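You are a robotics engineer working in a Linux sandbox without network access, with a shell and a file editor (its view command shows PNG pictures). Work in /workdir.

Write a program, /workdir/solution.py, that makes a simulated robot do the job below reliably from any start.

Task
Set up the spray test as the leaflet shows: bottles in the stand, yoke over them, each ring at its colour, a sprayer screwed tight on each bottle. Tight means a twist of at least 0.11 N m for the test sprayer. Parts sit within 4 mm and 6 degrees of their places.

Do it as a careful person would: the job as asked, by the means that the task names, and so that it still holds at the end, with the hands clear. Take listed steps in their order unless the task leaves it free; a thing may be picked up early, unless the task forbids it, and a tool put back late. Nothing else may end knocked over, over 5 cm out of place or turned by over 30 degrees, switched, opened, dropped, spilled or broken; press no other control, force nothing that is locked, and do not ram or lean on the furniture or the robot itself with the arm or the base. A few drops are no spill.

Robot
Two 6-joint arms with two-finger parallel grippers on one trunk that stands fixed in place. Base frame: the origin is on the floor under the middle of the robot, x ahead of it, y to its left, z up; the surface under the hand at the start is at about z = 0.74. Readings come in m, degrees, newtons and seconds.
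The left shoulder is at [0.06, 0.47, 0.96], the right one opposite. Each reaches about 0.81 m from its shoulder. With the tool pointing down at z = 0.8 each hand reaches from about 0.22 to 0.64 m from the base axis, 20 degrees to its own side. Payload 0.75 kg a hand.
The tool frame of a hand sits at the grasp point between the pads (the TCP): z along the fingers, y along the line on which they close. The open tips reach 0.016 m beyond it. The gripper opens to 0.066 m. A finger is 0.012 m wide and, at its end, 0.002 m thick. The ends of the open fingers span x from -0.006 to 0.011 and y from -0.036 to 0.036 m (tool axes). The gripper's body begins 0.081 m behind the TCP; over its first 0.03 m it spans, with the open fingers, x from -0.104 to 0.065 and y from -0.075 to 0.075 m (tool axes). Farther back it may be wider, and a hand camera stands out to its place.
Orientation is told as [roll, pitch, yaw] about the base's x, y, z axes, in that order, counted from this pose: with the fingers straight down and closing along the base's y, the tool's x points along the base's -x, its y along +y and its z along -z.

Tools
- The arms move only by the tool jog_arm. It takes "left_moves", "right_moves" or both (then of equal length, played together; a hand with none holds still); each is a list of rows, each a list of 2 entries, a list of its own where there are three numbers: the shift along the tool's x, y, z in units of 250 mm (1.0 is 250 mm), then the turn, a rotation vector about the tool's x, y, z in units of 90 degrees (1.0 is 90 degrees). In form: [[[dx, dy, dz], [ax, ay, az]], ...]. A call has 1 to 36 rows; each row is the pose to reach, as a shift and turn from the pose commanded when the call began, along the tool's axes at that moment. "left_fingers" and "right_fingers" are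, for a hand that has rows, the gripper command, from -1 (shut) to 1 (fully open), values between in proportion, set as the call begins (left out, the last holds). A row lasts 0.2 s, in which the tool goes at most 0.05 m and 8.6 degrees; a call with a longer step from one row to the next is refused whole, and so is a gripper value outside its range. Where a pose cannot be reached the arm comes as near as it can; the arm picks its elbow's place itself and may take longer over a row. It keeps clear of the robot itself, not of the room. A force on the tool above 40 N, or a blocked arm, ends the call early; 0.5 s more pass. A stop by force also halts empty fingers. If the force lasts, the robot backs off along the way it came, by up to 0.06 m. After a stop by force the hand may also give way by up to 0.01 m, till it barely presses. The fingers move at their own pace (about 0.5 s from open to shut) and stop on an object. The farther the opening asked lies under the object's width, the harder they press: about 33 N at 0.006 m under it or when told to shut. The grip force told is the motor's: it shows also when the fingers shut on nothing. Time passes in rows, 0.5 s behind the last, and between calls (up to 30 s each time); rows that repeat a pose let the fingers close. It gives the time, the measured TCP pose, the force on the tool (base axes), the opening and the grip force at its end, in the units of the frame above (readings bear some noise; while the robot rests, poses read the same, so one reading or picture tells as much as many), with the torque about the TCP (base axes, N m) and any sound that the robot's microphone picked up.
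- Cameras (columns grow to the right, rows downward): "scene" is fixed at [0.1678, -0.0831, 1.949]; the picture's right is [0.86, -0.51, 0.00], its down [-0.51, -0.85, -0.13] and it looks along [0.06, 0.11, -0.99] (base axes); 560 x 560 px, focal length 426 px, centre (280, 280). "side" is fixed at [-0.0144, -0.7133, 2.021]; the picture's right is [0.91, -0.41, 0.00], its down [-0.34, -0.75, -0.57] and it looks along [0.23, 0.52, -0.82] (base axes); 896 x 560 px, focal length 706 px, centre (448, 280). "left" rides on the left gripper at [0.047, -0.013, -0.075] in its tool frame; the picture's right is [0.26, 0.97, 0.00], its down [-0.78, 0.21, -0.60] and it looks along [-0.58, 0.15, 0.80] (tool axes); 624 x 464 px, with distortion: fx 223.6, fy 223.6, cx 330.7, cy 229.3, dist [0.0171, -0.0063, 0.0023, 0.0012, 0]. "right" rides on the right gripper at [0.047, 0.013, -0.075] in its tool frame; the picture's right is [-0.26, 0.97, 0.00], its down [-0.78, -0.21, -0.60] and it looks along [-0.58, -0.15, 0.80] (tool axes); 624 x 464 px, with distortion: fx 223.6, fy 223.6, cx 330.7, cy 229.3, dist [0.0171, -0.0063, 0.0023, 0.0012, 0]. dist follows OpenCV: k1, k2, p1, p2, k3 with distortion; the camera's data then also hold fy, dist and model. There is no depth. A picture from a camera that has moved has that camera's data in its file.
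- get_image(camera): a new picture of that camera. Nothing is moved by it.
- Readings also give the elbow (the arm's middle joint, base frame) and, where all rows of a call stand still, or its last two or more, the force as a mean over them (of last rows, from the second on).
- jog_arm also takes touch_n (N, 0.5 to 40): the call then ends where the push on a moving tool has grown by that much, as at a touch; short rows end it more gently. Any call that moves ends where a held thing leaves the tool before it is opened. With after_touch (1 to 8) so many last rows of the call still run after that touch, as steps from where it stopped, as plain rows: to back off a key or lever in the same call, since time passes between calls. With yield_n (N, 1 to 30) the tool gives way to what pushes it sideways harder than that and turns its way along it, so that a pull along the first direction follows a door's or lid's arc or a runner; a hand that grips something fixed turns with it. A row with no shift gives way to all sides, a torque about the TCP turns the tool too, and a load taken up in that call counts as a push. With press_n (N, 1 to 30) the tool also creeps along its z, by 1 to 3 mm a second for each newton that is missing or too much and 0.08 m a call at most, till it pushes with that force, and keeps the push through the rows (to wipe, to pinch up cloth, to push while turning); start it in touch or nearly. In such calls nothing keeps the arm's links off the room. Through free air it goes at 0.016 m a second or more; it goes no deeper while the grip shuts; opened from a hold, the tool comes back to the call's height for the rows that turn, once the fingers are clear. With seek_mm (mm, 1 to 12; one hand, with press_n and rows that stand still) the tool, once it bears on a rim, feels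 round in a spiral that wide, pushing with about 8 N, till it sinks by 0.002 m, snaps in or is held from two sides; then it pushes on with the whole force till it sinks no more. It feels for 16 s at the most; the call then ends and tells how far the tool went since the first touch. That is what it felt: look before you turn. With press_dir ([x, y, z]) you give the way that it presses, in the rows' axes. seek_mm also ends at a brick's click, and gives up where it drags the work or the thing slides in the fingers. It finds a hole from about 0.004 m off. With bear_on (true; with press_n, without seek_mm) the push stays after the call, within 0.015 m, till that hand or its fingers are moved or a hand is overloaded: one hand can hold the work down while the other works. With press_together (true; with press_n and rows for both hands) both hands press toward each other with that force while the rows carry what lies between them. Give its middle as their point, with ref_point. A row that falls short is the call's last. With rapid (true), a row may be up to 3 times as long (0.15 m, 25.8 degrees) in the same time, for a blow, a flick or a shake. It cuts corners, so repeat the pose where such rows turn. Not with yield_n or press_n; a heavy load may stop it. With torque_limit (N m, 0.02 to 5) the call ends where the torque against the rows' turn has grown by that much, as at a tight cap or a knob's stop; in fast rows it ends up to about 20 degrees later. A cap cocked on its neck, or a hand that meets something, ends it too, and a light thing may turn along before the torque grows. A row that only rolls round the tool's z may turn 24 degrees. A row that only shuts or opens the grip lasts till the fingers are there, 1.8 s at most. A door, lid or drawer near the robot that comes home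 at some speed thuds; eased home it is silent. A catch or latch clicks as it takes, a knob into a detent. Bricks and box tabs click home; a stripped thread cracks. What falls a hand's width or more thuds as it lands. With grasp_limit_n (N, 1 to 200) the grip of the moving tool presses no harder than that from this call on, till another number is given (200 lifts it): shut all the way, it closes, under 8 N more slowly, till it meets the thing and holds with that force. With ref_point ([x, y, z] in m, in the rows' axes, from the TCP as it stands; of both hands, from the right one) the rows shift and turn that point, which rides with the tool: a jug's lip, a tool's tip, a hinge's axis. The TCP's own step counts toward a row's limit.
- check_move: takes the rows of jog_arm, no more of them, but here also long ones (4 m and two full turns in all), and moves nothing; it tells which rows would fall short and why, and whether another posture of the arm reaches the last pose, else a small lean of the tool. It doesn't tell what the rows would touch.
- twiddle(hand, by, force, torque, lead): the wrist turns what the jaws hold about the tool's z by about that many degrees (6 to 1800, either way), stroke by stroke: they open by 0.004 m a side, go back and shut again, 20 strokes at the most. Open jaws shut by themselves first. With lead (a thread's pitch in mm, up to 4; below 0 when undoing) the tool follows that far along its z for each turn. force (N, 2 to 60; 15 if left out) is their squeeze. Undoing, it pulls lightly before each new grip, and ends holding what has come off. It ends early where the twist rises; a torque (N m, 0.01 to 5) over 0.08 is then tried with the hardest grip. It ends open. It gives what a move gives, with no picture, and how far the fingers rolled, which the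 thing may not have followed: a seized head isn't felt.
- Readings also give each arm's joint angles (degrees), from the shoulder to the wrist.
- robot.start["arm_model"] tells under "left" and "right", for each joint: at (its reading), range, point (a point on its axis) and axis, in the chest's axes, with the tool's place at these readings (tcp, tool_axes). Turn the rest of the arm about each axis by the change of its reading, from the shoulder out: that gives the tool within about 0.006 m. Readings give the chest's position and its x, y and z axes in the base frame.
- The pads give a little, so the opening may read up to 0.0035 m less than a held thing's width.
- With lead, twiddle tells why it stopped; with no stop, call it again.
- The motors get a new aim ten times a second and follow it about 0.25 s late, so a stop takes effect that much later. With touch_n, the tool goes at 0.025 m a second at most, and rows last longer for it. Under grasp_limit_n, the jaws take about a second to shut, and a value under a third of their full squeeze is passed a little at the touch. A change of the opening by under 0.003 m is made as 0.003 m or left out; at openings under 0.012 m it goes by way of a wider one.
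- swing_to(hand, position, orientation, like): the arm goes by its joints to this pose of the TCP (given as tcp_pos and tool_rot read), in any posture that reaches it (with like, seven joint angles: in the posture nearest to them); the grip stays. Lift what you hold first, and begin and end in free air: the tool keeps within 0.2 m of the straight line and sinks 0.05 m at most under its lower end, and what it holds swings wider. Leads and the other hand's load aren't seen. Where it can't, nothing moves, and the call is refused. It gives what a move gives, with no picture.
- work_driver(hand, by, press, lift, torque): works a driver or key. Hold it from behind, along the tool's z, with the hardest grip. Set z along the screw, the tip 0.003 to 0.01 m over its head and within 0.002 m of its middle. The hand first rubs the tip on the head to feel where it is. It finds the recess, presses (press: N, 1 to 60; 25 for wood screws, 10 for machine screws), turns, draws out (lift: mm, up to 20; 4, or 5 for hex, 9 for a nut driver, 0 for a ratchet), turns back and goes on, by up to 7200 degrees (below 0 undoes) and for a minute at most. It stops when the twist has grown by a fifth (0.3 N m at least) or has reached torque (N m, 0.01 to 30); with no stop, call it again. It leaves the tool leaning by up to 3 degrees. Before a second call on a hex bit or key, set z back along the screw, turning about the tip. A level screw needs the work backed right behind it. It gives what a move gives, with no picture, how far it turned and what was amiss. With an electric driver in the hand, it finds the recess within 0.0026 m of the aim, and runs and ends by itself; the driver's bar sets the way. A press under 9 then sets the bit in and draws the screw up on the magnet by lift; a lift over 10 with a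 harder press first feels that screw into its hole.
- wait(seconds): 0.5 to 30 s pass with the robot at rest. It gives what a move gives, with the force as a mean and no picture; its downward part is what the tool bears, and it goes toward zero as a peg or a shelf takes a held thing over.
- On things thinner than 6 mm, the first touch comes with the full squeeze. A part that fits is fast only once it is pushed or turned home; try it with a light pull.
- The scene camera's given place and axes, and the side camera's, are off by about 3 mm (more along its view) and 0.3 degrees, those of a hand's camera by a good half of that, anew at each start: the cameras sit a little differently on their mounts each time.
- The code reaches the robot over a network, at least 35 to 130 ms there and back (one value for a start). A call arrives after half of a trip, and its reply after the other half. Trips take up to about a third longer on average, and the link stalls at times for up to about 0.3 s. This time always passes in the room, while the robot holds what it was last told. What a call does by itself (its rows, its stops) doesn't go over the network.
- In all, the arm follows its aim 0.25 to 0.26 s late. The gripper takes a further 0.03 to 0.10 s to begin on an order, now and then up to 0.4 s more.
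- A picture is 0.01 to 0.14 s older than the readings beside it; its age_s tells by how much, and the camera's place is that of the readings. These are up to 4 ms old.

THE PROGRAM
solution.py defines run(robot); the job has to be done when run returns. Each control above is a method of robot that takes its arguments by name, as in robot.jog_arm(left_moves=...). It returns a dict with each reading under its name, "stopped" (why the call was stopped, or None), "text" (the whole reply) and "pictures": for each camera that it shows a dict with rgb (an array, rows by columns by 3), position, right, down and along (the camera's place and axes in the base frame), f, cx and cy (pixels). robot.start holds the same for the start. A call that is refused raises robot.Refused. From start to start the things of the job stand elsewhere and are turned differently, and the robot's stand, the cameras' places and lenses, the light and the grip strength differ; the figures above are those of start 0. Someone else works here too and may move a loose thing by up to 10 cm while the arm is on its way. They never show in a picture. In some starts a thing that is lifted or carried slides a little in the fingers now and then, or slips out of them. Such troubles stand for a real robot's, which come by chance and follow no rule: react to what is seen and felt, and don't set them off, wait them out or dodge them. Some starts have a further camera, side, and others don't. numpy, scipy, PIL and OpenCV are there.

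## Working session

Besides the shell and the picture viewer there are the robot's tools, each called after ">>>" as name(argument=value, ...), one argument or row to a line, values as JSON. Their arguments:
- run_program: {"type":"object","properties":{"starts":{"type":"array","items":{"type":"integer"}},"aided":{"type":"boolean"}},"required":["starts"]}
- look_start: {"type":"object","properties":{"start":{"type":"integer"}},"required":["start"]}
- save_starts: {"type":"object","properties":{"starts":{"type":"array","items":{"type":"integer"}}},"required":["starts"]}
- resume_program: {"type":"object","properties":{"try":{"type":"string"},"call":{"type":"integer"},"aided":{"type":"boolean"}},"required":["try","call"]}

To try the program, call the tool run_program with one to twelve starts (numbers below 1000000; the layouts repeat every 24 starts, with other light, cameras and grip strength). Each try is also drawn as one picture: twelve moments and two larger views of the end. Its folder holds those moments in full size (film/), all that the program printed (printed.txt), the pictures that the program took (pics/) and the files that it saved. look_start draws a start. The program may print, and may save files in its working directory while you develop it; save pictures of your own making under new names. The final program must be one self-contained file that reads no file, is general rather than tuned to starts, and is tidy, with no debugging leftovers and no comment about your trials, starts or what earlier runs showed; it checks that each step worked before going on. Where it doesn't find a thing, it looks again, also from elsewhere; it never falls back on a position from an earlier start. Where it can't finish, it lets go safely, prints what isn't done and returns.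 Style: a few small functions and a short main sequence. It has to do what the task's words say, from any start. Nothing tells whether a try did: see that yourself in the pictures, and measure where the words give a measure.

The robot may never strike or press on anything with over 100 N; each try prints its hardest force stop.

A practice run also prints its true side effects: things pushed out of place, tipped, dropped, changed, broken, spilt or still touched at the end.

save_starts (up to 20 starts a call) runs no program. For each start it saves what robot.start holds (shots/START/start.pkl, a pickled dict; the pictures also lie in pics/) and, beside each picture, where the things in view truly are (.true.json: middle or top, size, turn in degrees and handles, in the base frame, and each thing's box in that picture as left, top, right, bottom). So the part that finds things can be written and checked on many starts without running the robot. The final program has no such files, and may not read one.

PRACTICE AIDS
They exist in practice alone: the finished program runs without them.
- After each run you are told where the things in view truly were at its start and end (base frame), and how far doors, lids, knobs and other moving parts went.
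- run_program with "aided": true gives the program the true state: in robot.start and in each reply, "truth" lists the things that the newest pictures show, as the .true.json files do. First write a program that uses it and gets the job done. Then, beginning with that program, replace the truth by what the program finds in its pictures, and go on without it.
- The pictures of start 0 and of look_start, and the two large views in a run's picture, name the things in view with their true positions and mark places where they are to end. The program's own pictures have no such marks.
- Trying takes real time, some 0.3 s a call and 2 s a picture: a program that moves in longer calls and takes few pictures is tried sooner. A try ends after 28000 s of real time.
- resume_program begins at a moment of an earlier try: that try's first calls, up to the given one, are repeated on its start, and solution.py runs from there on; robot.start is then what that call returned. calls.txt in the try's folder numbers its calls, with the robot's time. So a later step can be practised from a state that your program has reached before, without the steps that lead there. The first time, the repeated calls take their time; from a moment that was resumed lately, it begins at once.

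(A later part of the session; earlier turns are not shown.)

```bash
cd /workdir; cat src/g_plan.py src/h_move.py
```

```text
from f_find import *


# ---------------------------------------------------------------- ways to hold the parts, and their places

def around(tilts, n=24):
    """Tool poses at the origin that close across the z axis, from all sides and tilted by these degrees from it."""
    yaw, tilt = grid(np.arange(n) * 2 * np.pi / n, rad(tilts))
    return hand_pose((0, 0, 0), yaw, tilt)


class Grip:
    """Tool poses, in a shape's frame, that hold it where it is width wide; those that would brush it are left out."""

    def __init__(self, shape, grasps, width, opening, cost=0.0, brush=0.0):
        self.width, self.opening, self.balls = width, opening, gripper_balls(opening)
        centres = carry(grasps[:, None] @ shift(z=-np.array([0, 0.008, 0.02])), self.balls[:, :3])
        self.grasps = grasps[(cKDTree(shape.points).query(centres)[0] - self.balls[:, 3]).min((1, 2)) > -brush]
        self.cost = cost


def ring_grasps():
    M = around([0, 10, -10, 20, -20, 30, 38])
    return shift(z=0.0025 - 0.004 * M[:, 2, 2] + 0.0065 * np.abs(M[:, 2, 0])) @ M @ shift(-0.0025, 0, -0.011)


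GRIPS = {BOTTLE: [Grip(BOTTLE, shift(z=0.1) @ around([0, 15, -15, 30, -30, 45, 60, 75, 90]), 0.0265, 0.046)],
         YOKE: [Grip(YOKE, shift(z=0.033) @ around([0, 15, -15, 30, -30, 40, 50]), 0.02, 0.04)],
         SPRAYER: [Grip(SPRAYER, shift(-0.004, 0, 0.048) @ around(np.arange(-120, 121, 15), 2), 0.027, 0.048),
                   Grip(SPRAYER, shift(z=0.005) @ around([70, 80, 90, 100, -70, -80, -90, -100]) @ shift(z=-0.008), 0.0315, 0.04, 0.4, 0.002),
                   Grip(SPRAYER, shift(0.038, 0, 0.044) @ SIDEWAYS @ around(np.arange(0, 360, 15), 2) @ shift(z=-0.007), 0.018, 0.03, 0.8),
                   Grip(SPRAYER, shift(z=-0.016) @ around([50, 70, 90, 110, -50, -70, -90, -110], 12) @ shift(z=-0.009), 0.0045, 0.022, 1.5)]}
GRIPS.update({shape: [Grip(shape, ring_grasps(), 0.037, 0.054)] for shape in RINGS.values()})


class Place:
    """Poses, any of which will do for a part, how far above them it is let go, and how deep it has to be lowered."""

    def __init__(self, poses, depth=0.02, drop=0.001):
        self.poses, self.depth, self.drop = poses.reshape(-1, 4, 4), depth, drop

    def holds(self, part):
        if part.pose is None:
            return False
        miss = gap(self.poses, part.pose)
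        turned = lean(part.pose) if len(self.poses) > 4 else norm(miss[:, 3:], axis=1).min()
        return norm(miss[0, :2]) < 0.0035 and -0.007 < miss[0, 2] < 0.003 and turned < rad(5.5)


def seat(cell, shape, lane=None):
    """Where a part of this shape belongs."""
    M = cell.stand.pose @ shift(*np.divide(LANES.get(lane, (0, 0)), 1000))
    height, turns, depth, drop = {BOTTLE: (0.01, 4, 0.032, 0.002), YOKE: (0.0933, 1, 0.039, 0.002),
                                  SPRAYER: (0.116, 24, 0.112, 0.003)}.get(shape, (0.0993, 24, 0.032, 0.002))
    return Place(M @ shift(z=height) @ turn(2, np.arange(turns) * 2 * np.pi / turns), depth, drop)


def free_spots(cell, part, n=260):
    """Poses in which the part would lie on the bare table, clear of the rest and some way from where it is."""
    rests = {BOTTLE: [pose()], SPRAYER: [shift(z=0.017) @ M for M in RESTS[SPRAYER][1:]]}.get(part.shape, [pose()])
    x, y, yaw = rng.uniform((-0.17, -0.5, -np.pi), (0.15, 0.5, np.pi), (8 * n, 3)).T
    M = cell.stand.pose @ shift(x, y) @ turn(2, yaw) @ np.array(rests)[rng.integers(len(rests), size=8 * n)]
    points = carry(M, thinned(part.shape))
    tree = cKDTree(np.concatenate([thing.points()[:, :2] for thing in cell.things([part])]))
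    clear = tree.query(points[..., :2], distance_upper_bound=0.03)[0].min(1) > 0.016
    away = norm(carry(M, [part.shape.middle])[:, 0] - part.middle(), axis=1) > 0.04
    return M[clear & away & cell.over_table(points, 0.012).all(1)][:n]


# ---------------------------------------------------------------- planning a move

BACK = shift(z=-np.array([0.012, 0.026, 0.045]))


def strain(q):
    """Cost of a posture: near the joints' limits or with the forearm rolled far; infinite where there is none."""
    near = (1 - np.minimum(q - LIMITS[:, 0], LIMITS[:, 1] - q) / rad([10, 10, 18, 20, 18, 20])).clip(0).sum(-1)
    return np.nan_to_num(0.8 * near + 0.15 * np.abs(q[..., 3]) + 0.05 * np.abs(q[..., 5]), nan=np.inf)


def slant(M):
    return 0.35 * (np.pi - lean(M))


def passage_costs(room, grip, tools, rise):
    """What it costs to have the open hand in each of these poses, to come there and to rise from there."""
    ways = np.concatenate([tools[:, None], shift(z=[0.004, 0.3 * rise, rise]) @ tools[:, None], tools[:, None] @ BACK], 1)
    q = room.arm.solve(ways)
    costs, least = slant(tools) + strain(q).max(1), np.full(len(tools), 0.02)
    for k in range(q.shape[1]):
        left = np.flatnonzero(costs < np.inf)
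        clear = room.clearance(q[left, k], grip.balls)
        costs[left[clear < 0.0003]] = np.inf
        least[left] = np.minimum(least[left], clear if k else 1)
    return costs + 0.006 / (least.clip(0) + 0.002)


def pick_costs(room, grip, tools):
    return grip.cost + passage_costs(room, grip, tools, 0.03)


def place_costs(room, grip, tools, place):
    return passage_costs(room, grip, shift(z=place.drop) @ tools, place.depth)


class Move:
    """A way to take a part to a place with one arm."""

    def __init__(self, cost=np.inf, part=None, arm=None, grip=None, grasp=None, place=None):
        self.cost, self.part, self.arm, self.grip, self.grasp, self.place = cost, part, arm, grip, grasp, place


def cheapest(moves):
    return min(moves, key=lambda move: move.cost, default=Move())


class Planner:
    """Finds moves for one part among the other things as they stand."""

    def __init__(self, cell, part, ignore=()):
        self.cell, self.part = cell, part
        self.rooms = {arm: cell.room(arm, [part, *ignore], alone=True) for arm in cell.arms}
        self.picks = [(arm, arm.hold, arm.grasp[None], np.zeros(1)) for arm in cell.arms if arm.load is part]
        for (arm, room), grip in itertools.product(self.rooms.items(), [] if self.picks else GRIPS[part.shape]):
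            costs = pick_costs(room, grip, part.pose @ grip.grasps)
            self.picks += [(arm, grip, grip.grasps[costs < np.inf], costs[costs < np.inf])] * bool((costs < np.inf).any())

    def pairs(self, arm, grip, grasps, place, base, most=150):
        """Costs, added to base, of putting the part down with each grasp (rows) in each of the place's poses (columns)."""
        tools = place.poses @ grasps[:, None]
        rough = base + slant(tools) + strain(arm.solve(tools)) + 0.3 * rng.random(tools.shape[:2])
        order = np.argsort(rough.ravel())[:min(np.isfinite(rough).sum(), 5 * most)]
        costs = np.full(rough.shape, np.inf)
        for batch in np.array_split(order, len(order) // most + 1):
            if len(batch) and np.isfinite(costs).sum() < most // 4:
                costs.flat[batch] = place_costs(self.rooms[arm], grip, tools.reshape(-1, 4, 4)[batch], place)
        return costs + base

    def direct(self, place, extra=0.0):
        """The cheapest move to a place; extra is a cost for each of its poses."""
        moves = []
        for arm, grip, grasps, costs in self.picks:
            ends = arm.solve(place.poses @ grasps[:, None])
            way = 0.12 * np.nan_to_num(travel(arm.solve(self.part.pose @ grasps)[:, None], ends), nan=np.inf)
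            total = self.pairs(arm, grip, grasps, place, costs[:, None] + way + extra)
            i, j = np.unravel_index(total.argmin(), total.shape)
            moves.append(Move(total[i, j], self.part, arm, grip, grasps[i], Place(place.poses[j], place.depth, place.drop)))
        return cheapest(moves)

    def relay(self, place=None):
        """The cheapest move to a free spot, if possible one from which the part can go on to its place."""
        spots = free_spots(self.cell, self.part)
        if not len(spots):
            return Move()
        onward = np.full(len(spots), 9.0)
        for (arm, room), grip in itertools.product(self.rooms.items(), GRIPS[self.part.shape] if place else []):
            usable = grip.grasps[(lean(spots[:20, None] @ grip.grasps) > 2.2).any(0)]
            costs = self.pairs(arm, grip, usable, place, 0.0, 300).min(1) if len(usable) else []
            for k in [k for k in np.argsort(costs)[:24] if costs[k] < np.inf]:
                onward = np.minimum(onward, costs[k] + pick_costs(room, grip, spots @ usable[k]))
        return self.direct(Place(spots, 0.025, 0.002), onward + 1.5)
from g_plan import *


# ---------------------------------------------------------------- keeping track of the parts

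def rise(cell, arm):
    """Lifts the hand straight up, or back along the tool, as far as there is room."""
    if not arm.sure:
        arm.anchor()
    room, balls, tool = cell.room(arm), carried_balls(arm), arm.tool()
    steps = np.linspace(0, 0.1, 11)
    options = []
    for way in (shift(z=steps) @ tool, tool @ shift(z=-steps)):
        q = arm.solve(way)
        n = np.argmax(np.r_[np.isnan(q[:, 0]), True])
        clear = room.clearance(q[:n], balls) if n else np.zeros(1)
        options += [way[k] for k in range(1, n) if clear[1:k + 1].min() > min(clear[0], 0.003) - 0.002]
    if options:
        arm.line(max(options, key=lambda M: M[2, 3]))


def look_around(cell, point, count=3):
    """Pictures of a point from several sides, by the arm that is nearer to it."""
    return sweep(cell, cell.arms[int(point[1] < 0)], [point] * count, 0.2, 0.3)


def recall(cell, part):
    """Looks for a part about where it was last seen."""
    views = best_views(cell.views, carry(part.last, part.shape.middle), 5)
    seen = Thing('', part.shape, part.last)
    fit = Fit(seen, views, cell.things(), spread(5, 8), pose(seen.middle()))
    note('recall', part.name, 'share %.2f count %d' % (fit.share, fit.count))
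    if len(views) > 1 and fit.count > 60 and fit.share > 0.6:
        part.pose = seen.pose
        refine(cell, part, views)


def find_missing(cell):
    """Finds the parts whose places are unknown: first near where they were, then all over the table."""
    if not missing(cell):
        return
    for arm in cell.arms:
        if np.abs(arm.goal - PARKED).max() > 0.1:
            rise(cell, arm)
    cell.cover(TABLE + 0.12)
    for round_ in range(4):
        if round_ == 0:
            for part in [part for part in missing(cell) if part.last is not None]:
                look_around(cell, np.r_[part.last[:2, 3], TABLE + 0.04])
        else:
            for arm in cell.arms:
                sweep(cell, arm, table_spots(cell, arm))
        cell.overview()
        for part in missing(cell):
            if part.last is not None:
                recall(cell, part)
        discover_all(cell)
        if not missing(cell):
            break
    cell.unseen = []


def survey(cell):
    """Finds the fixtures, learns the arms' errors and finds the parts."""
    cell.cover(0.925)
    find_fixtures(cell)
    cell.cover(0.925)
    for arm in cell.arms:
        calibrate(cell, arm)
        sweep(cell, arm, table_spots(cell, arm))
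    cell.overview()
    cell.parts = list_parts()
    discover_all(cell)
    for arm in 2 * cell.arms:
        adjust(cell, arm, [view for view in cell.views if view.camera is arm], False)
    for part in cell.parts:
        if part.pose is not None:
            refine(cell, part, best_views(cell.views, part.middle(), 7))
    cell.unseen = []


def locate(cell, part, view):
    """Fits a part to a near view; forgets its place where it is not to be seen there."""
    before = part.pose
    fit = Fit(part, [view], cell.things([part]), spread(2, 2), pose(part.middle()), (6, 4, 3, 2, 1.5, 1.5))
    note('locate', part.name, 'share %.2f count %d' % (fit.share, fit.count), gap(before, part.pose)[:3] * 1000, deg(gap(before, part.pose)[3:]))
    show('locate', view, [part], cell.things())
    if fit.share < 0.45 or norm(carry(before, part.shape.middle) - part.middle()) > 0.004:
        part.forget()
        cell.views = [view]
        raise Setback(f'the {part.name} is not where it was')


def drift(cell, view, things):
    """By how much these things seem shifted in a view: what the arm is still off in that posture."""
    prior = np.eye(3) / 0.0015 ** 2
    normal, pull = prior.copy(), np.zeros(3)
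    for thing in things:
        seen = Thing('', thing.shape, thing.pose)
        fit = Fit(seen, [view], cell.things([thing]), spread(1.5, 0.001), reaches=(4, 3, 2, 1.5))
        note('   drift', thing.name, 'share %.2f count %d' % (fit.share, fit.count), (seen.middle() - thing.middle()) * 1000)
        if fit.share > 0.4:
            normal += fit.information[:3, :3]
            pull += (fit.information[:3, :3] + prior) @ (seen.middle() - thing.middle())
    return np.linalg.solve(normal, pull)


def inspect(cell, arm):
    """Finds how the load sits in the hand. Gives the view."""
    view, part, tool = cell.picture(arm), arm.load, arm.tool()
    others, before = cell.things([part]), part.pose
    doubt = spread((4, 0.7, 4), (3, 10, 5))
    part.share = Fit(part, [view], others, doubt, tool, (8, 6, 4, 3, 2, 1.5, 1.5)).share
    if part.share < 0.6:
        search = OutlineSearch(part.shape, [view], others, before)
        poses = tool @ nudge(pose(), rng.normal(size=(3000, 6)) * spread((6, 1, 6), (6, 25, 10))) @ inv(tool) @ before
        found = search.best(search.climb(poses, spread(2, 4)), doubt, tool)
        if found.share > part.share:
            part.pose, part.share = found.pose, found.share
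    note('inspect', part.name, 'share %.2f width %.1f' % (part.share, arm.width * 1000), 'slid',
         gap(pose(), inv(tool) @ part.pose @ arm.grasp)[:3] * 1000, deg(gap(pose(), inv(tool) @ part.pose @ arm.grasp)[3:]))
    show('inspect', view, [part], others)
    if part.share < 0.4:
        part.pose = before
        raise Setback(f'the {part.name} is not to be seen in the hand')
    arm.grasp = inv(part.pose) @ tool
    return view


# ---------------------------------------------------------------- moving the parts

def fetch(cell, move):
    """Takes the part and lifts it."""
    arm, part = move.arm, move.part
    if not arm.sure:
        arm.anchor()
    if abs(arm.width - move.grip.opening) > 0.003:
        arm.grip(move.grip.opening)
    cell.go(arm, arm.solve(part.pose @ move.grasp @ BACK[-1]))
    locate(cell, part, cell.picture(arm))
    arm.reach(part.pose @ move.grasp @ BACK[1])
    cell.views = []
    if arm.feel(part.pose @ move.grasp) > 0.004:
        part.forget()
        raise Setback(f'the fingers do not get around the {part.name}')
    arm.grip(0)
    note('shut', arm.width * 1000)
    if not -0.006 < arm.width - move.grip.width < 0.004:
        part.forget()
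        raise Setback(f'the fingers did not shut on the {part.name}')
    arm.load, arm.hold, arm.grasp = part, move.grip, inv(part.pose) @ arm.tool()
    arm.line(shift(z=0.03) @ arm.tool(), 0.008)
    inspect(cell, arm)


def lower(cell, arm, place):
    """Brings the load over its place, lines it up by a picture and lowers it. Tells whether it got there."""
    part, target = arm.load, place.poses[0]
    heights = arm.solve(shift(z=place.depth + np.array([0.03, 0.015, 0])) @ target @ arm.grasp)
    cell.go(arm, heights[np.argmax(~np.isnan(heights[:, 0]))])
    arm.line(shift(z=place.depth) @ target @ arm.grasp)
    view = inspect(cell, arm)
    guides = [thing for thing in cell.things([part]) if thing is cell.stand or norm(thing.middle() - target[:3, 3]) < 0.1]
    offset = drift(cell, view, guides)
    note('offset', offset * 1000)
    show('drift', view, guides, cell.things())
    aim = pose(offset) @ target
    arm.reach(shift(z=place.depth) @ aim @ arm.grasp)
    short = arm.feel(shift(z=place.drop) @ aim @ arm.grasp)
    inspect(cell, arm)
    miss = gap(aim, part.pose)
    note('lowered short %.1f' % (short * 1000), miss[:3] * 1000, deg(miss[3:]))
    if miss[2] < place.drop + 0.004 and norm(miss[:2]) < 0.005 and norm(miss[3:]) < rad(7):
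        return True
    arm.goal = arm.q
    arm.line(shift(z=max(place.depth - miss[2], 0)) @ arm.tool(), 0.008)
    return False


def release(cell, arm):
    """Opens the hand and draws it back."""
    part, opening = arm.load, arm.hold.opening
    arm.load = None
    cell.views = []
    arm.grip(opening)
    arm.line(arm.tool() @ BACK[-1], 0.008)
    return part


def deliver(cell, arm, goal):
    """Puts the load at its goal, or on a free spot where the way it is held does not allow that."""
    for attempt in range(6):
        planner = Planner(cell, arm.load)
        move = planner.direct(goal) if goal and attempt < 4 else Move()
        if move.cost == np.inf:
            move = planner.relay(goal)
        if move.cost == np.inf:
            break
        if lower(cell, arm, move.place):
            part = release(cell, arm)
            part.pose = move.place.poses[0]
            return locate(cell, part, cell.picture(arm))
    raise Setback(f'the {arm.load.name} cannot be put down')
```

```bash
cd /workdir; cat src/i_screw.py src/j_main.py solution.py dev/hooks.py dev/fake.py dev/data.py dev/replay.py dev/top.py tmp/p1.py
```

```text
from h_move import *


# ---------------------------------------------------------------- screwing a sprayer tight

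CRANK_STEP = rad(5)


def crank_plan(cell, sprayer):
    """An arm, and tool poses in which its shut fingers come down beside the nozzle and then push it round clockwise."""
    balls, best = gripper_balls(0.001), (np.inf, None, None)
    hands = (around([0, 8, 16, 24, 32, 40], 16)[:, None] @ turn(2, rad([0, 90, 180]))).reshape(-1, 4, 4)
    hands = hands @ shift(z=0.012 / -hands[:, 2, 2] - 0.016)
    for arm, behind in itertools.product(cell.arms, rad([55, 75])):
        angles = heading(sprayer.pose) + behind - CRANK_STEP * np.arange(125)
        circle = shift(*sprayer.pose[:2, 3], TABLE + 0.164) @ shift(0.039 * np.cos(angles), 0.039 * np.sin(angles))
        tools = circle[:72:6] @ hands[:, None]
        q = arm.solve(np.concatenate([tools, shift(z=0.04) @ tools], 1))
        costs = 3 * slant(hands) + strain(q).max(1) + 0.2 * behind
        costs[np.abs(q[:, 1:12] - q[:, :11]).max((1, 2)) > 0.6] = np.inf
        room, whole = cell.room(arm, [sprayer], True), cell.room(arm, alone=True)
        for k in [k for k in np.argsort(costs)[:40] if costs[k] < best[0]]:
            clear = min(room.clearance(q[k], balls).min(), whole.clearance(q[k, :1], balls)[0])
            if clear > 0.002:
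                best = costs[k], arm, circle @ hands[k]
                break
    if best[1] is None:
        raise Setback('no hand can turn the sprayer')
    return best[1:]


def crank(arm, tools, free):
    """Goes through the poses till the sprayer holds the fingers back; the first free ones in longer strides.
    Gives the last pose's index and whether it was held back."""
    k = 0
    while k < len(tools) - 4:
        stride = 3 if k < free else 1
        arm.follow(arm.solve(tools[k + 1:k + 1 + stride]), 0.008, 0.0)
        k += stride
        way = unit(tools[k + 1, :3, 3] - tools[k - 1, :3, 3])
        lag, push = -arm.miss()[:3] @ way, -arm.force @ way
        note('   crank', k, 'lag %.1f push %.1f z %.1f' % (lag * 1000, push, arm.miss()[2] * 1000), arm.force)
        if lag > 0.009 or (lag > 0.005 and push > 13):
            return k, True
    return k, False


def tighten(cell, sprayer):
    """Turns a seated sprayer till it resists, and checks by a picture that it was the sprayer's thread that did."""
    arm, tools = crank_plan(cell, sprayer)
    note('crank', arm.side, 'tilt %.0f' % (180 - deg(lean(tools[0]))), 'yaw', deg(heading(sprayer.pose)))
    cell.go(arm, arm.solve(shift(z=0.04) @ tools[0]))
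    arm.grip(0)
    cell.views = []
    if arm.feel(tools[0]):
        sprayer.forget()
        raise Setback('the fingers do not get beside the nozzle')
    free, sprayer.turned = (78 if not sprayer.turned else 0), True
    before = sprayer.pose
    sprayer.forget()
    k, held = crank(arm, tools, free)
    arm.follow(arm.solve(tools[k - 1:max(k - 7, 0):-1]), 0.008, 0.0)
    arm.line(shift(z=0.04) @ arm.tool(arm.goal), 0.01)
    arm.grip(OPEN)
    view = cell.picture(arm)
    search = OutlineSearch(SPRAYER, [view], cell.things(), before @ turn(2, -CRANK_STEP * k + rad(30)))
    poses = shift(*before[:2, 3], TABLE + 0.113) @ turn(2, rad(np.arange(0, 360, 3)))
    seen = search.best(search.climb(poses, spread(1, (1, 1, 3)), 3), spread(2, (2, 2, 10)))
    turned = CRANK_STEP * k + wrap(heading(before) - heading(seen.pose) - CRANK_STEP * k)
    note('cranked', k, held, 'share %.2f turned %.0f lean %.1f' % (seen.share, deg(turned), deg(lean(seen.pose))), (seen.pose[:3, 3] - before[:3, 3]) * 1000)
    show('cranked', view, [seen], cell.things())
    if seen.share < 0.4:
        raise Setback('the sprayer is not to be seen after turning it')
    sprayer.pose = seen.pose
    sprayer.tight = held and rad(5) < CRANK_STEP * k - turned < rad(75)
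from i_screw import *


# ---------------------------------------------------------------- the job

STEPS = ([(BOTTLE, lane) for lane in ('red', 'blue', 'yellow', 'green')] + [(YOKE, None)]
         + [(shape, lane) for lane, shape in RINGS.items()] + [(SPRAYER, lane) for lane in LANES])


def seated(cell, shape, lane):
    """The part that sits at this step's place, if any."""
    place = seat(cell, shape, lane)
    return next((part for part in cell.parts if part.shape is shape and place.holds(part)), None)


def open_steps(cell):
    return [(shape, lane) for shape, lane in STEPS for part in [seated(cell, shape, lane)]
            if part is None or (shape is SPRAYER and not part.tight)]


def loose_parts(cell):
    placed = [seated(cell, *step) for step in STEPS]
    return [part for part in cell.parts if part.pose is not None and part not in placed]


def next_move(cell, shape, place):
    """The move that takes a part of this shape to the place or nearer to it, and the goal to deliver it to."""
    planners = [Planner(cell, part) for part in loose_parts(cell) if part.shape is shape]
    move = cheapest(planner.direct(place) for planner in planners)
    if move.cost > 6:
        move = cheapest([move, *(planner.relay(place) for planner in planners)])
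    if move.cost == np.inf:
        raise Setback('no way to take the part')
    return move


def work(cell, shape, lane):
    """Does one move toward a step of the job."""
    part = seated(cell, shape, lane)
    if part:
        return tighten(cell, part)
    place = seat(cell, shape, lane)
    move = next_move(cell, shape, place)
    note('=== move', move.part.name, lane, move.arm.side, 'grip', GRIPS[move.part.shape].index(move.grip), 'cost %.1f' % move.cost,
         'tilt %.0f/%.0f' % (180 - deg(lean(move.part.pose @ move.grasp)), 180 - deg(lean(move.place.poses[0] @ move.grasp))), move.part.middle(), move.place.poses[0, :3, 3])
    fetch(cell, move)
    deliver(cell, move.arm, place)


def free_hands(cell):
    """After a setback: opens a hand that has lost its load or holds something by chance."""
    for arm in cell.arms:
        if not arm.sure:
            arm.anchor()
        if arm.load and arm.width > 0.002:
            try:
                deliver(cell, arm, None)
            except Setback as trouble:
                note('setback', trouble)
        if arm.load:
            arm.load.forget()
            arm.load, cell.views = None, []
        if arm.width < 0.04:
            arm.grip(arm.width + 0.014)


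def run(robot):
    cell = Cell(robot)
    survey(cell)
    setbacks = 0
    while open_steps(cell) and setbacks < 8:
        try:
            find_missing(cell)
            if open_steps(cell):
                work(cell, *open_steps(cell)[0])
            judge(cell)
        except Setback as trouble:
            note('SETBACK', trouble)
            setbacks += 1
            free_hands(cell)
    cell.overview()
    judge(cell, True)
    print('open steps', [(shape.palette, lane) for shape, lane in open_steps(cell)], 'setbacks', setbacks)
import sys; sys.path[:0]=['/workdir/src','/workdir/dev']
import hooks, j_main
def run(robot):
    j_main.run(hooks.install(robot))
"""development hooks: note / show / judge, and a recording robot"""
import sys,builtins,time,pickle,os; sys.path[:0]=['/workdir/src','/workdir/dev']
import numpy as np
from rec import Rec
import viz
from viz import overlay,label
from PIL import Image
from a_core import *
class Watch(Rec):
    def __init__(s,robot): s.truth={}; s.clock=0; super().__init__(robot)
    def put(s,name,kw,r):
        super().put(name,kw,r); s.clock=r.get('clock',s.clock)
        if name!='get_image' and name!='start':
            for l in r['text'].split('\n'):
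                if any(w in l for w in('sound','hear','thud','click','crack','left the','slip')) and 'sound' in l.lower() or r['stopped'] and 'stop' in l.lower(): note('   !! call',s.n,l[:200])
            if r['stopped']: note('   !! call',s.n,'stopped',r['stopped'])
        if r.get('truth'): s.truth=r['truth']
def install(robot):
    log=open('log.txt','w'); os.makedirs('shown',exist_ok=True); n=[0]; holder=[]
    def note(*a):
        w=holder[0] if holder else None
        print('[%4d %4.0f]'%((w.n,w.clock) if w else (0,0)),*a,file=log,flush=True)
    def show(tag,view,things,others):
        n[0]+=1; im=label(overlay(view,things,[o for o in others if o.pose is not None],crop=1,zoom=1),'%d %s call %d'%(n[0],tag,holder[0].n))
        Image.fromarray(im).save('shown/%03d.jpg'%n[0],quality=90)
    def judge(cell,final=False):
        pickle.dump(dict(errors=[a.errors for a in cell.arms],fixed=cell.fixed,tints=cell.tints,fixtures=[f.pose for f in cell.fixtures],bias=[a.bias for a in cell.arms],
            parts=[(p.name,p.pose,p.last,p.turned,p.tight) for p in cell.parts]),open('state_%04d.pkl'%holder[0].n,'wb'))
        if final: note('cpu',time.process_time())
    builtins.note,builtins.show,builtins.judge=note,show,judge
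    holder.append(Watch(robot)); return holder[0]
import sys,pickle,time; sys.path[:0]=['/workdir/src','/workdir/dev']
import rec
from viz import *
class Still:
    """robot that only answers get_image from stored pictures"""
    Refused=RuntimeError
    def __init__(s,start,pics): s.start=start; s.pics=pics
    def get_image(s,camera): return {'pictures':{camera:s.pics[camera]}}
from a_core import *
class Kin(Still):
    """ideal kinematic robot"""
    def __init__(s,start,pics=None):
        s.start=start; s.pics=pics or start['pictures']; s.rows=0; s.calls=0
        s.q={h:rad(np.delete(start[h+'_joint angles'],2)) for h in('left','right')}; s.w={'left':.066,'right':.066}; s.F={'left':np.diag([1,-1,1,1.]),'right':np.eye(4)}
    def M(s,h): return s.F[h]@chain(s.q[h])[6]@s.F[h]
    def set(s,h,M):
        q=posture(s.F[h]@M@s.F[h])
        if np.isnan(q).any(): return False
        s.q[h]=q; return True
    def reply(s,text=''):
        r={'stopped':None,'text':text}; s.calls+=1
        for h in s.q:
            M=s.M(h); r.update({h+'_joint angles':np.insert(deg(s.q[h]),2,0),h+'_gripper_width':s.w[h],h+'_gripper_force':0,h+'_ft_force':[0,0,0],h+'_tcp_pos':M[:3,3],h+'_tool_rot':Rotation.from_matrix((M@DOWN)[:3,:3]).as_euler('xyz',degrees=True)})
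        return r
    def swing_to(s,hand,position,orientation,like=None):
        s.set(hand,pose(position,Rotation.from_euler('xyz',orientation,degrees=True).as_matrix())@DOWN); return s.reply()
    def wait(s,seconds): return s.reply()
    def fingers(s,h,w): s.w[h]=w
    def moved(s,h): pass
    def jog_arm(s,**k):
        for h in s.q:
            if h+'_moves' in k:
                if h+'_fingers' in k: s.fingers(h,(k[h+'_fingers']+1)/2*.066)
                M0=s.M(h); assert 1<=len(k[h+'_moves'])<=36
                for d,a in k[h+'_moves']:
                    s.rows+=1
                    if not s.set(h,M0@nudge(pose(),np.r_[np.array(d)*.25,np.array(a)*np.pi/2])): return s.reply('out of reach')
                    s.moved(h)
        return s.reply()
    def get_image(s,camera):
        p=dict(s.pics[camera])
        if camera in s.q:
            from c_vision import camera_pose
            q=rad(np.delete(s.start[camera+'_joint angles'],2)); M=s.M(camera)@inv(s.F[camera]@chain(q)[6]@s.F[camera])@camera_pose(p)
            p.update(position=M[:3,3],right=M[:3,0],down=M[:3,1],along=M[:3,2])
        return {'pictures':{camera:p}}
import sys,glob; sys.path[:0]=['/workdir/src','/workdir/dev']
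from fake import *
from rec import calls
from e_cell import *
def folder(s): return sorted(glob.glob(f'/workdir/runs/02[234]_start{s}'))[-1]
def load(s,side=True,views=True):
    d=folder(s); C=pickle.load(open(d+'/cal.pkl','rb')); it=calls(d); start=next(it)[2]
    r=Kin(start); cell=Cell(r); cell.fixed=C['fixed']; cell.tints=C['tints']
    if not side: cell.fixed.pop('side',None)
    for a,e in zip(cell.arms,C['errors']): a.errors=e
    cell.fixtures=[Thing(n,sh,p) for (n,sh),p in zip((('stand',STAND),('rack',RACK),('leaflet',LEAFLET)),C['fixtures'])]
    cell.stand,cell.leaflet=cell.fixtures[0],cell.fixtures[2]
    truth={}; cell.robot=Still(start,{})
    for name,kw,rep in it:
        if name=='get_image':
            for t in rep['truth']: truth[t['name'],tuple(np.round(np.array(t['centre'])/.012))]=t
            if views and (kw['camera']!='side' or side): cell.robot.pics=rep['pictures']; cell.picture({'left':cell.arms[0],'right':cell.arms[1]}.get(kw['camera'],kw['camera']))
        else:
            for a in cell.arms: a.read(rep); a.goal=a.q
    cell.robot=r
    # true stand place
    p=cell.stand.pose[:3,3]; true=np.array([.34+.05*round((p[0]-.34)/.05),.03+.05*round((p[1]-.03)/.05),.74])
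    cell.to_true=pose(true)@inv(cell.stand.pose)
    return cell,[t for t in truth.values() if t['name']!='leaflet']
CENTRE={'sprayer':(.007,0,-.015),'bottle':(0,0,.057),'yoke':(0,0,.02),'ring':(0,0,.005)}
def compare(cell,thing,truth):
    kind=thing.name.split()[-1]; M=cell.to_true@thing.pose; c=carry(M,CENTRE[kind])
    t=min((t for t in truth if all(w in t['name'] for w in thing.name.split())),key=lambda t:norm(c-t['centre']))
    return (c-t['centre'])*1000,deg(lean(M))-t['tilt'],t
import sys,glob,pickle,re; sys.path[:0]=['/workdir/src','/workdir/dev']
from fake import *
from rec import calls
import builtins; builtins.show=lambda *a:None; builtins.judge=lambda *a:None
from j_main import *
def restore(cell,d,n):
    fs=sorted(glob.glob(d+'/state_*.pkl')); f=([f for f in fs if int(f[-8:-4])<=n] or fs[:1])[-1]; C=pickle.load(open(f,'rb'))
    cell.fixed=C['fixed']; cell.tints=C['tints']
    for a,e in zip(cell.arms,C['errors']): a.errors=e
    cell.fixtures=[Thing(n,sh,p) for (n,sh),p in zip((('stand',STAND),('rack',RACK),('leaflet',LEAFLET)),C['fixtures'])]
    cell.stand,cell.leaflet=cell.fixtures[0],cell.fixtures[2]; cell.parts=list_parts()
    for p,row in zip(cell.parts,C['parts']): p.pose,p.last,p.turned,p.tight=row[1:]
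def walk(d,want):
    """yields (n, cell, view or None, reply) for the wanted call numbers"""
    it=calls(d); start=next(it)[2]; r=Kin(start); cell=Cell(r); cell.robot=Still(start,{})
    for n,(name,kw,rep) in enumerate(it,1):
        if name!='get_image':
            for a in cell.arms: a.read(rep); a.goal=a.q
        if n in want:
            restore(cell,d,n); v=None
            if name=='get_image':
                cell.robot.pics=rep['pictures']; v=cell.picture({'left':cell.arms[0],'right':cell.arms[1]}.get(kw['camera'],kw['camera']))
            yield n,cell,v,rep
        if n>=max(want): return
def log(d): return [(int(l[1:5]),l[12:].strip()) for l in open(d+'/log.txt') if l.startswith('[')]
import numpy as np,cv2
COL={'purple':(120,60,200),'blue':(40,90,255),'green':(30,170,60),'red':(230,40,40),'yellow':(230,200,0),'pale':(200,200,180),'white':(255,255,255),'grey':(130,130,140),'dark':(50,50,50),'':(90,90,90)}
def top(things,centre,half=.17,size=420,extra=(),labels=True):
    """plan view: x up, y left"""
    im=np.full((size,size,3),(190,160,120),np.uint8); k=size/2/half
    P=np.concatenate([t.points() for t in things]); C=np.concatenate([t.shape.colours for t in things])
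    px=lambda p:(int(size/2-(p[1]-centre[1])*k),int(size/2-(p[0]-centre[0])*k))
    for i in np.argsort(P[:,2]):
        f=.6+.4*min(1,(P[i,2]-.74)/.05)
        cv2.circle(im,px(P[i]),max(1,int(.002*k)),tuple(int(c*f) for c in COL[C[i]]),-1)
    for b in extra: cv2.circle(im,px(b),max(1,int(b[3]*k)),(0,255,255),1)
    if labels:
        for i,t in enumerate(things):
            if t.name=='sprayer': cv2.putText(im,'%d z%.0f'%(i,(t.pose[2,3]-.74)*1000),px(t.pose[:3,3]),0,.4,(255,0,0),1)
    return im
import sys; sys.path[:0]=['/workdir/src','/workdir/dev']
from data import *
t=time.time()
from g_plan import *
print('import %.1f'%(time.time()-t),[[len(g.grasps) for g in G] for G in GRIPS.values()])
def desc(m):
    if m.cost==np.inf: return 'NONE'
    a,b=m.part.pose@m.grasp,m.place.poses[0]@m.grasp
    return '%s%d c%.1f t%.0f/%.0f'%(m.arm.side[0].upper(),GRIPS[m.part.shape].index(m.grip),m.cost,180-deg(lean(a)),180-deg(lean(b)))
for s in map(int,sys.argv[1:]):
    cell,truth=load(s,views=False); cell.parts=list_parts(); cell.unseen=[]
    for p,(n,M) in zip(cell.parts,pickle.load(open(f'tmp/parts{s}.pkl','rb'))): p.pose=M
    t=time.time(); print('---',s,cell.stand.pose[:2,3])
    for shape,lanes in [(BOTTLE,['red','blue','yellow','green']),(YOKE,[None])]+[(RINGS[c],[c]) for c in LANES]+[(SPRAYER,['blue','red','green','yellow'])]:
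        todo=[p for p in cell.parts if p.shape is shape]; out=[]
        for lane in lanes:
            place=seat(cell,shape,lane)
            for hop in range(3):
                P=[Planner(cell,p) for p in todo]; m=cheapest(p.direct(place) for p in P); d=m.cost<6
                if not d:
                    r=cheapest(p.relay(place) for p in P)
                    d=m.cost<r.cost; m=m if d else r
                out.append((lane or 'yoke')[0]+('>' if d else '~')+desc(m))
                if m.cost==np.inf: break
                m.part.pose=m.place.poses[0]
                if d: todo.remove(m.part); break
        print(' | '.join(out),end='\n' if shape in (YOKE,SPRAYER,RINGS['yellow']) else ' | ')
    print('%.0fs'%(time.time()-t))
```

```bash
cd /workdir; cat tmp/p2.py; cat dev/rec.py dev/mont.py; ls runs | tail -8; ls tmp/*.png | tail -20
```

```text
import sys; sys.path[:0]=['/workdir/src','/workdir/dev']
from data import *
from g_plan import *
from top import top
ims=[]
for s in map(int,sys.argv[1:]):
    cell,truth=load(s,views=False); cell.parts=list_parts(); cell.unseen=[]
    for p,(n,M) in zip(cell.parts,pickle.load(open(f'tmp/parts{s}.pkl','rb'))): p.pose=M
    im=top(cell.things(),cell.stand.pose[:2,3]+[-.03,-.27],.21)
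    out=[]
    for i,p in enumerate(cell.things()):
        if p.shape is SPRAYER or 'ring' in p.name:
            P=Planner(cell,p,[o for o in cell.parts if o.name in('bottle','yoke') or (p.shape is SPRAYER and 'ring' in o.name)])
            out.append('%s:%s'%(p.name[0]+str(i),','.join('%s%d*%d'%(a.side[0],GRIPS[p.shape].index(g),len(c)) for a,g,_,c in P.picks)))
    print(s,' '.join(out)); ims.append(label(im,s))
mont(ims,4,'tmp/p2.png')
import sys,pickle,time,os; sys.path[:0]=['/workdir/src','/workdir/dev']
import numpy as np, builtins
np.set_printoptions(precision=2,suppress=True,linewidth=190)
builtins.note=lambda *a:print(*a,flush=True)
class Rec:
    """records all calls (pictures kept on disk) """
    def __init__(s,robot): s.r=robot; s.start=robot.start; s.Refused=robot.Refused; s.f=open('calls.pkl','wb'); s.n=0; s.last=robot.start; s.put('start',{},robot.start)
    def put(s,name,kw,r): pickle.dump((name,kw,dict(r)),s.f); s.f.flush()
    def __getattr__(s,name):
        def call(**kw):
            r=getattr(s.r,name)(**kw); s.n+=1; s.put(name,kw,r); s.last=r; return r
        return call
def calls(path):
    with open(path+'/calls.pkl','rb') as f:
        while True:
            try: yield pickle.load(f)
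            except EOFError: return
import sys,pickle,numpy as np,cv2
from PIL import Image
def mont(ims,cols,path):
    h=max(i.shape[0] for i in ims); w=max(i.shape[1] for i in ims)
    rows=(len(ims)+cols-1)//cols
    M=np.zeros((rows*h,cols*w,3),np.uint8)
    for k,i in enumerate(ims):
        M[k//cols*h:k//cols*h+i.shape[0],k%cols*w:k%cols*w+i.shape[1]]=i
    Image.fromarray(M).save(path)
024_start18
024_start19
024_start20
024_start21
024_start22
024_start23
025_start1
025_start6
tmp/a.png
tmp/b.png
tmp/m.png
tmp/p2.png
tmp/sc0.png
tmp/sc1.png
tmp/side0.png
```

View /workdir/start0/pics/000_side.png

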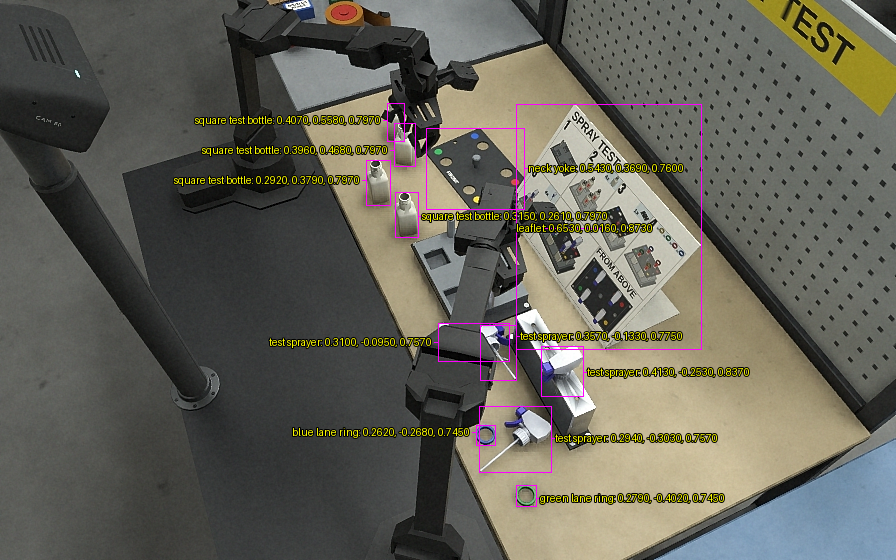

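```bash
cd /workdir; export OMP_NUM_THREADS=1 OPENBLAS_NUM_THREADS=1; time python tmp/p2.py 2 4 5 9 14 15 21 22
```

```text
2 s8:r1*3,r2*3,r3*2 s9:r0*17,r1*1,r2*8 s10:r1*5,r2*2,r3*5 s11:r1*2,r3*3 b12:r0*8 r13: g14:r0*42 y15:r0*8
4 s8:r1*26,r2*1,r3*14 s9:r1*5,r2*4,r3*10 s10: s11: b12:l0*2,r0*92 r13:l0*80,r0*128 g14:r0*108 y15:
5 s8:r2*4 s9:r3*7 s10:r1*33,r2*4,r3*11 s11:r0*4,r1*4,r2*20 b12:r0*121 r13:r0*132 g14:r0*105 y15:
9 s8:r1*2 s9:r1*13,r3*1 s10:r0*16,r2*10 s11:r1*4,r3*4 b12:r0*60 r13:l0*27,r0*69 g14:r0*58 y15:r0*24
14 s8:r1*8,r2*1,r3*4 s9: s10:r3*1 s11:r1*1,r3*7 b12:r0*1 r13:r0*16 g14:r0*35 y15:r0*9
15 s8: s9:r1*1,r2*2,r3*1 s10:r0*17,r1*1,r2*12 s11:r1*1,r2*2 b12:l0*1,r0*33 r13:l0*21,r0*73 g14:r0*79 y15:l0*7,r0*80
21 s8: s9:l2*2,r0*17,r2*6 s10:r1*1,r2*6,r3*2 s11:r1*12,r3*5 b12:r0*7 r13:l0*32,r0*44 g14:r0*15 y15:r0*12
22 s8:r3*1 s9:l2*5,r1*20,r2*3,r3*1 s10:r1*1,r2*4,r3*8 s11: b12: r13:r0*77 g14:r0*139 y15:r0*128
real	0m4.966s
user	0m4.688s
sys	0m0.207s
```

View /workdir/tmp/p2.png

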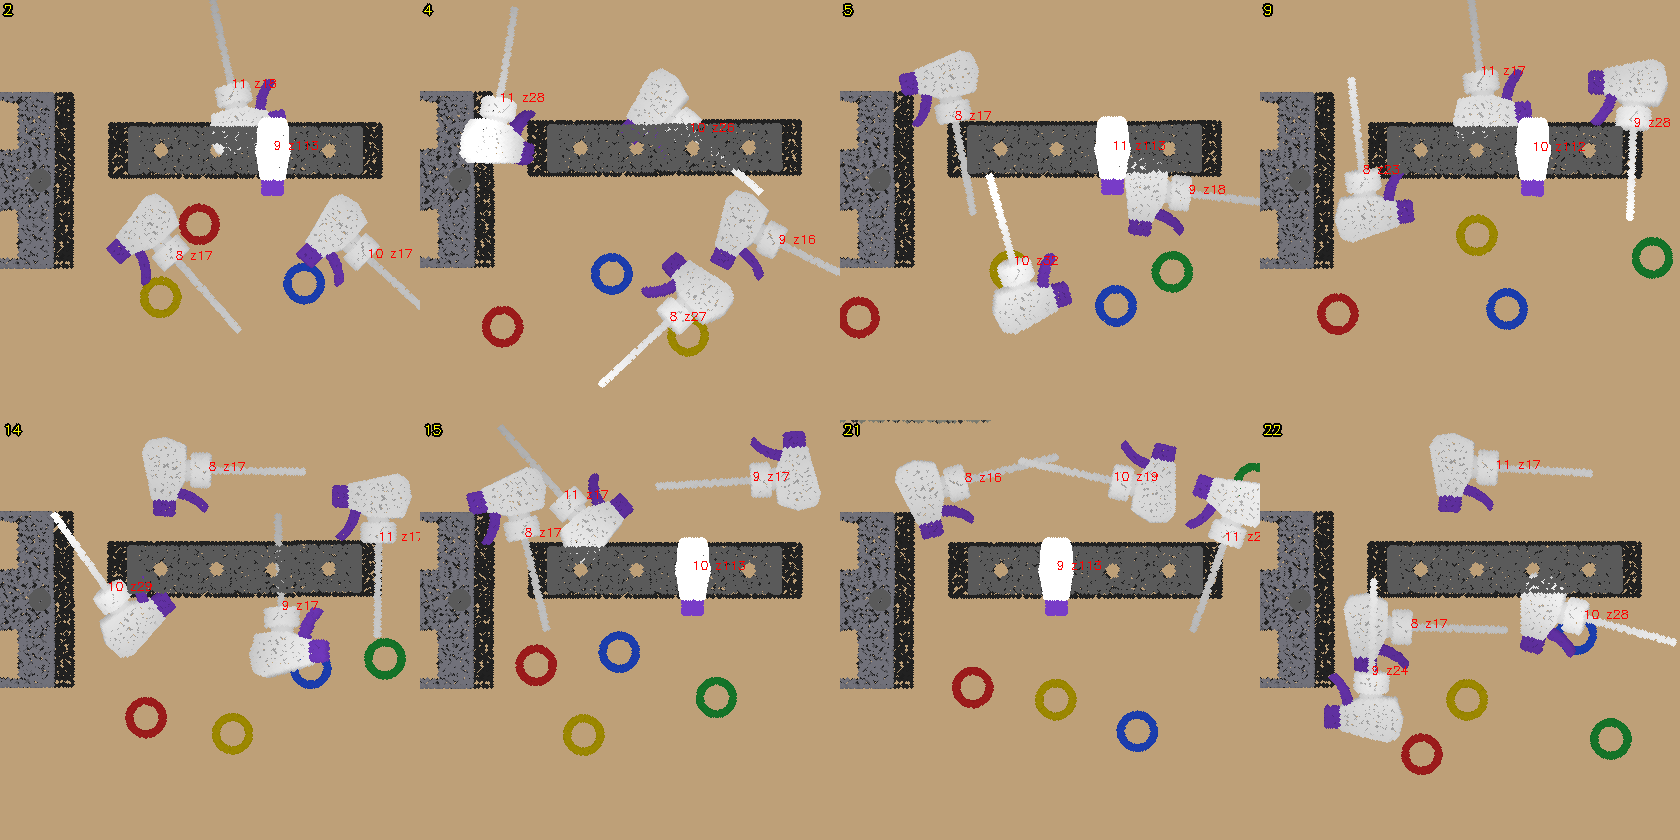

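```bash
cd /workdir; cat dev/servo.py; grep -v drift runs/025_start6/log.txt | sed -n '95,150p' | cut -c1-150
```

```text
import sys,pickle; sys.path[:0]=['/workdir/src','/workdir/dev']
from rec import calls
from fake import *
from d_arm import *
def extract(d):
    """per arm: list of (call no, q before, commanded joint rows, q after, width, force, clock)"""
    it=calls(d); start=next(it)[2]; r=Kin(start); A={h:Arm(r,h) for h in('left','right')}; out={h:[] for h in A}; aim={}
    clock=0
    for n,(name,kw,rep) in enumerate(it,1):
        if name=='get_image': continue
        before={h:a.q.copy() for h,a in A.items()}
        for a in A.values(): a.read(rep)
        if name=='swing_to': aim[kw['hand']]=pose(kw['position'],Rotation.from_euler('xyz',kw['orientation'],degrees=True).as_matrix())@DOWN
        if name=='jog_arm':
            for h,a in A.items():
                if h+'_moves' in kw and h in aim:
                    M=aim[h]@nudge(pose(),(np.array(kw[h+'_moves'])*[[.25],[np.pi/2]]).reshape(-1,6)); aim[h]=M[-1]
                    out[h].append(dict(n=n,q0=before[h],cmd=posture(a.flip@M@a.flip),q=a.q.copy(),w=a.width,f=a.force,t=rep['clock'],dt=rep['clock']-clock,fingers=kw.get(h+'_fingers')))
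        clock=rep['clock']
    return out
if __name__=='__main__':
    for d in sys.argv[1:]: pickle.dump(extract(d),open(d+'/servo.pkl','wb'))
[ 167  359]    feel miss [ 0.14  0.05 -0.26] [ 0.09 -0.02  0.2 ] force [ 2.9  2.5 -0.1]
[ 168  361]    feel miss [ 0.96 -0.18  0.93] [ 0.02 -0.22  0.18] force [ 1.1 -0.3 -0.7]
[ 169  363]    feel miss [ 3.27 -0.58  4.21] [ 0.32 -0.47  0.13] force [-1.3 -2.7 -0.9]
[ 170  363] inspect bottle share 0.75 width 23.4 slid [ 0.43  0.35 -1.37] [ 0.23 -0.91  1.43]
[ 170  363] lowered short 12.2 [ 4.5   0.67 15.22] [ 0.87 -1.16 -1.28]
[ 174  369] inspect bottle share 0.70 width 23.4 slid [-0.48 -0.33  1.56] [-0.2   0.95 -1.09]
[ 174  369] offset [-0.38  0.01 -0.07]
[ 175  371]    reach miss [-0.27  0.02 -3.68] [-0.37  0.28  0.09]
[ 176  373]    reach miss [ 0.52 -0.09 -1.51] [ 0.03 -0.02 -0.11]
[ 177  374]    reach miss [-0.08 -1.16 -0.88] [-0.25  0.15 -0.04]
[ 179  377]    feel miss [-0.68 -0.7  -0.09] [-0.05  0.18 -0.05] force [-1.9 -0.9 -0.4]
[ 180  379]    feel miss [-0.12 -0.39  1.8 ] [ 0.06  0.07 -0.04] force [-0.6 -0.3  1.6]
[ 181  381]    feel miss [ 1.28 -1.75  2.65] [-0.14 -0.43  0.08] force [-0.8 -0.2 -1. ]
[ 182  383]    feel miss [ 1.59 -1.19  2.88] [ 0.19 -0.3   0.08] force [-0.8 -2.2 -1.1]
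[ 183  383] inspect bottle share 0.75 width 23.4 slid [ 1.29  0.78 -2.02] [ 0.51 -3.69  3.29]
[ 183  383] lowered short 0.0 [5.37 2.73 7.19] [ 2.77 -2.88 -3.24]
[ 187  390] inspect bottle share 0.67 width 23.4 slid [-0.1  -0.37  0.98] [-0.13  1.13 -3.1 ]
[ 187  390] offset [-0.47  0.08 -0.04]
[ 188  392]    reach miss [-0.81 -0.89 -1.47] [-0.2  -0.02 -0.05]
[ 189  393]    reach miss [-0.13  0.51  1.9 ] [ 0.1  -0.09 -0.05]
[ 190  395]    reach miss [-0.73 -0.6  -0.88] [-0.1   0.01 -0.06]
[ 192  398]    feel miss [0.3  0.31 2.52] [ 0.01 -0.1  -0.07] force [-1.  -0.9 -0.5]
[ 193  400]    feel miss [ 1.4  -0.14  0.6 ] [-0.02 -0.2   0.31] force [1.3 2.  0.2]
[ 194  401]    feel miss [ 2.61 -0.4   1.67] [ 0.21 -0.57  0.3 ] force [-0.2 -1.3 -1.6]
[ 195  403]    feel miss [ 2.22 -0.61  1.68] [ 0.03 -0.44  0.07] force [ 3.7  2.9 -0.2]
[ 196  403] inspect bottle share 0.77 width 23.4 slid [ 0.49  0.41 -1.2 ] [ 0.21 -1.81  2.02]
[ 196  403] lowered short 0.0 [4.55 1.2  5.16] [ 1.26 -1.73 -1.97]
[ 199  407] locate bottle share 0.90 count 150 [ 0.58  0.08 -0.46] [-0.01 -0.11 -0.63]
[ 199  407] === move bottle blue left grip 0 cost 1.0 tilt 15/15 [0.28 0.28 0.8 ] [0.44 0.03 0.75]
[ 204  423] locate bottle share 0.87 count 182 [ 0.79 -0.03 -0.25] [ 0.08 -0.05 -0.16]
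[ 205  425]    reach miss [0.62 0.63 1.12] [ 0.04 -0.11  0.25]
[ 206  426]    reach miss [-0.61 -0.04  0.03] [ 0.07  0.23 -0.42]
[ 207  428]    feel miss [ 0.75  0.04 -0.3 ] [ 0.11 -0.01 -0.25] force [-0.4 -0.6  1. ]
[ 208  430]    feel miss [-0.64  0.1  -0.94] [ 0.11  0.03 -0.26] force [ 1.1 -2.2 -0.5]
[ 209  432]    feel miss [-0.32  0.28  0.16] [-0.02  0.03  0.08] force [ 0.6  0.3 -1. ]
[ 210  433] shut 23.400000000000002
[ 212  436] inspect bottle share 0.73 width 23.4 slid [-2.95  0.44  2.75] [ 1.21 -0.29  5.46]
[ 216  445] inspect bottle share 0.71 width 23.4 slid [-0.59  0.18  1.63] [ 0.25  1.24 -0.57]
[ 216  445] offset [-0.24  0.35  0.13]
[ 217  447]    reach miss [ 0.3  -1.26 -2.53] [0.   0.09 0.26]
[ 218  448]    reach miss [ 0.98  1.   -1.31] [ 0.15  0.02 -0.28]
[ 219  449]    reach miss [ 1.08 -0.76  2.72] [-0.39 -0.38  0.17]
[ 221  452]    feel miss [-1.24  1.17 -2.65] [ 0.41  0.43 -0.12] force [-1.6  1.9 -1.5]
[ 222  454]    feel miss [0.54 0.28 2.12] [ 0.15 -0.15 -0.28] force [-0.2  0.9 -0.2]
[ 223  456]    feel miss [2.39 0.32 4.81] [-0.12 -0.59 -0.57] force [ 2.2 -0.5  0.6]
[ 224  456] inspect bottle share 0.70 width 23.4 slid [ 0.22 -0.   -0.61] [-0.22 -1.23  0.47]
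[ 224  456] lowered short 12.5 [ 5.32 -0.99 14.87] [-0.67 -1.77 -0.98]
[ 228  463] inspect bottle share 0.74 width 23.4 slid [-0.22  0.03  0.78] [ 0.22  0.95 -0.42]
[ 228  463] offset [-0.43  0.65  0.21]
[ 229  464]    reach miss [-0.77 -0.53  0.91] [-0.28  0.13  0.08]
[ 230  466]    reach miss [ 0.05 -0.24  0.44] [-0.04 -0.04 -0.03]
[ 231  468]    feel miss [-0.78  1.36  1.79] [ 0.18  0.12 -0.02] force [-1.7  2.2 -0.3]
[ 232  469]    feel miss [1.17 0.08 1.48] [ 0.02 -0.34 -0.22] force [-1.7  2.5 -2. ]
[ 233  471]    feel miss [ 2.39 -0.32  5.5 ] [-0.06 -0.57 -0.11] force [-1.5  2.1 -0.8]
[ 234  471] inspect bottle share 0.74 width 23.4 slid [ 0.38 -0.14 -1.03] [-0.28 -1.06  0.48]
[ 234  471] lowered short 13.2 [ 5.67 -0.83 16.36] [-0.47 -1.71 -0.49]
```

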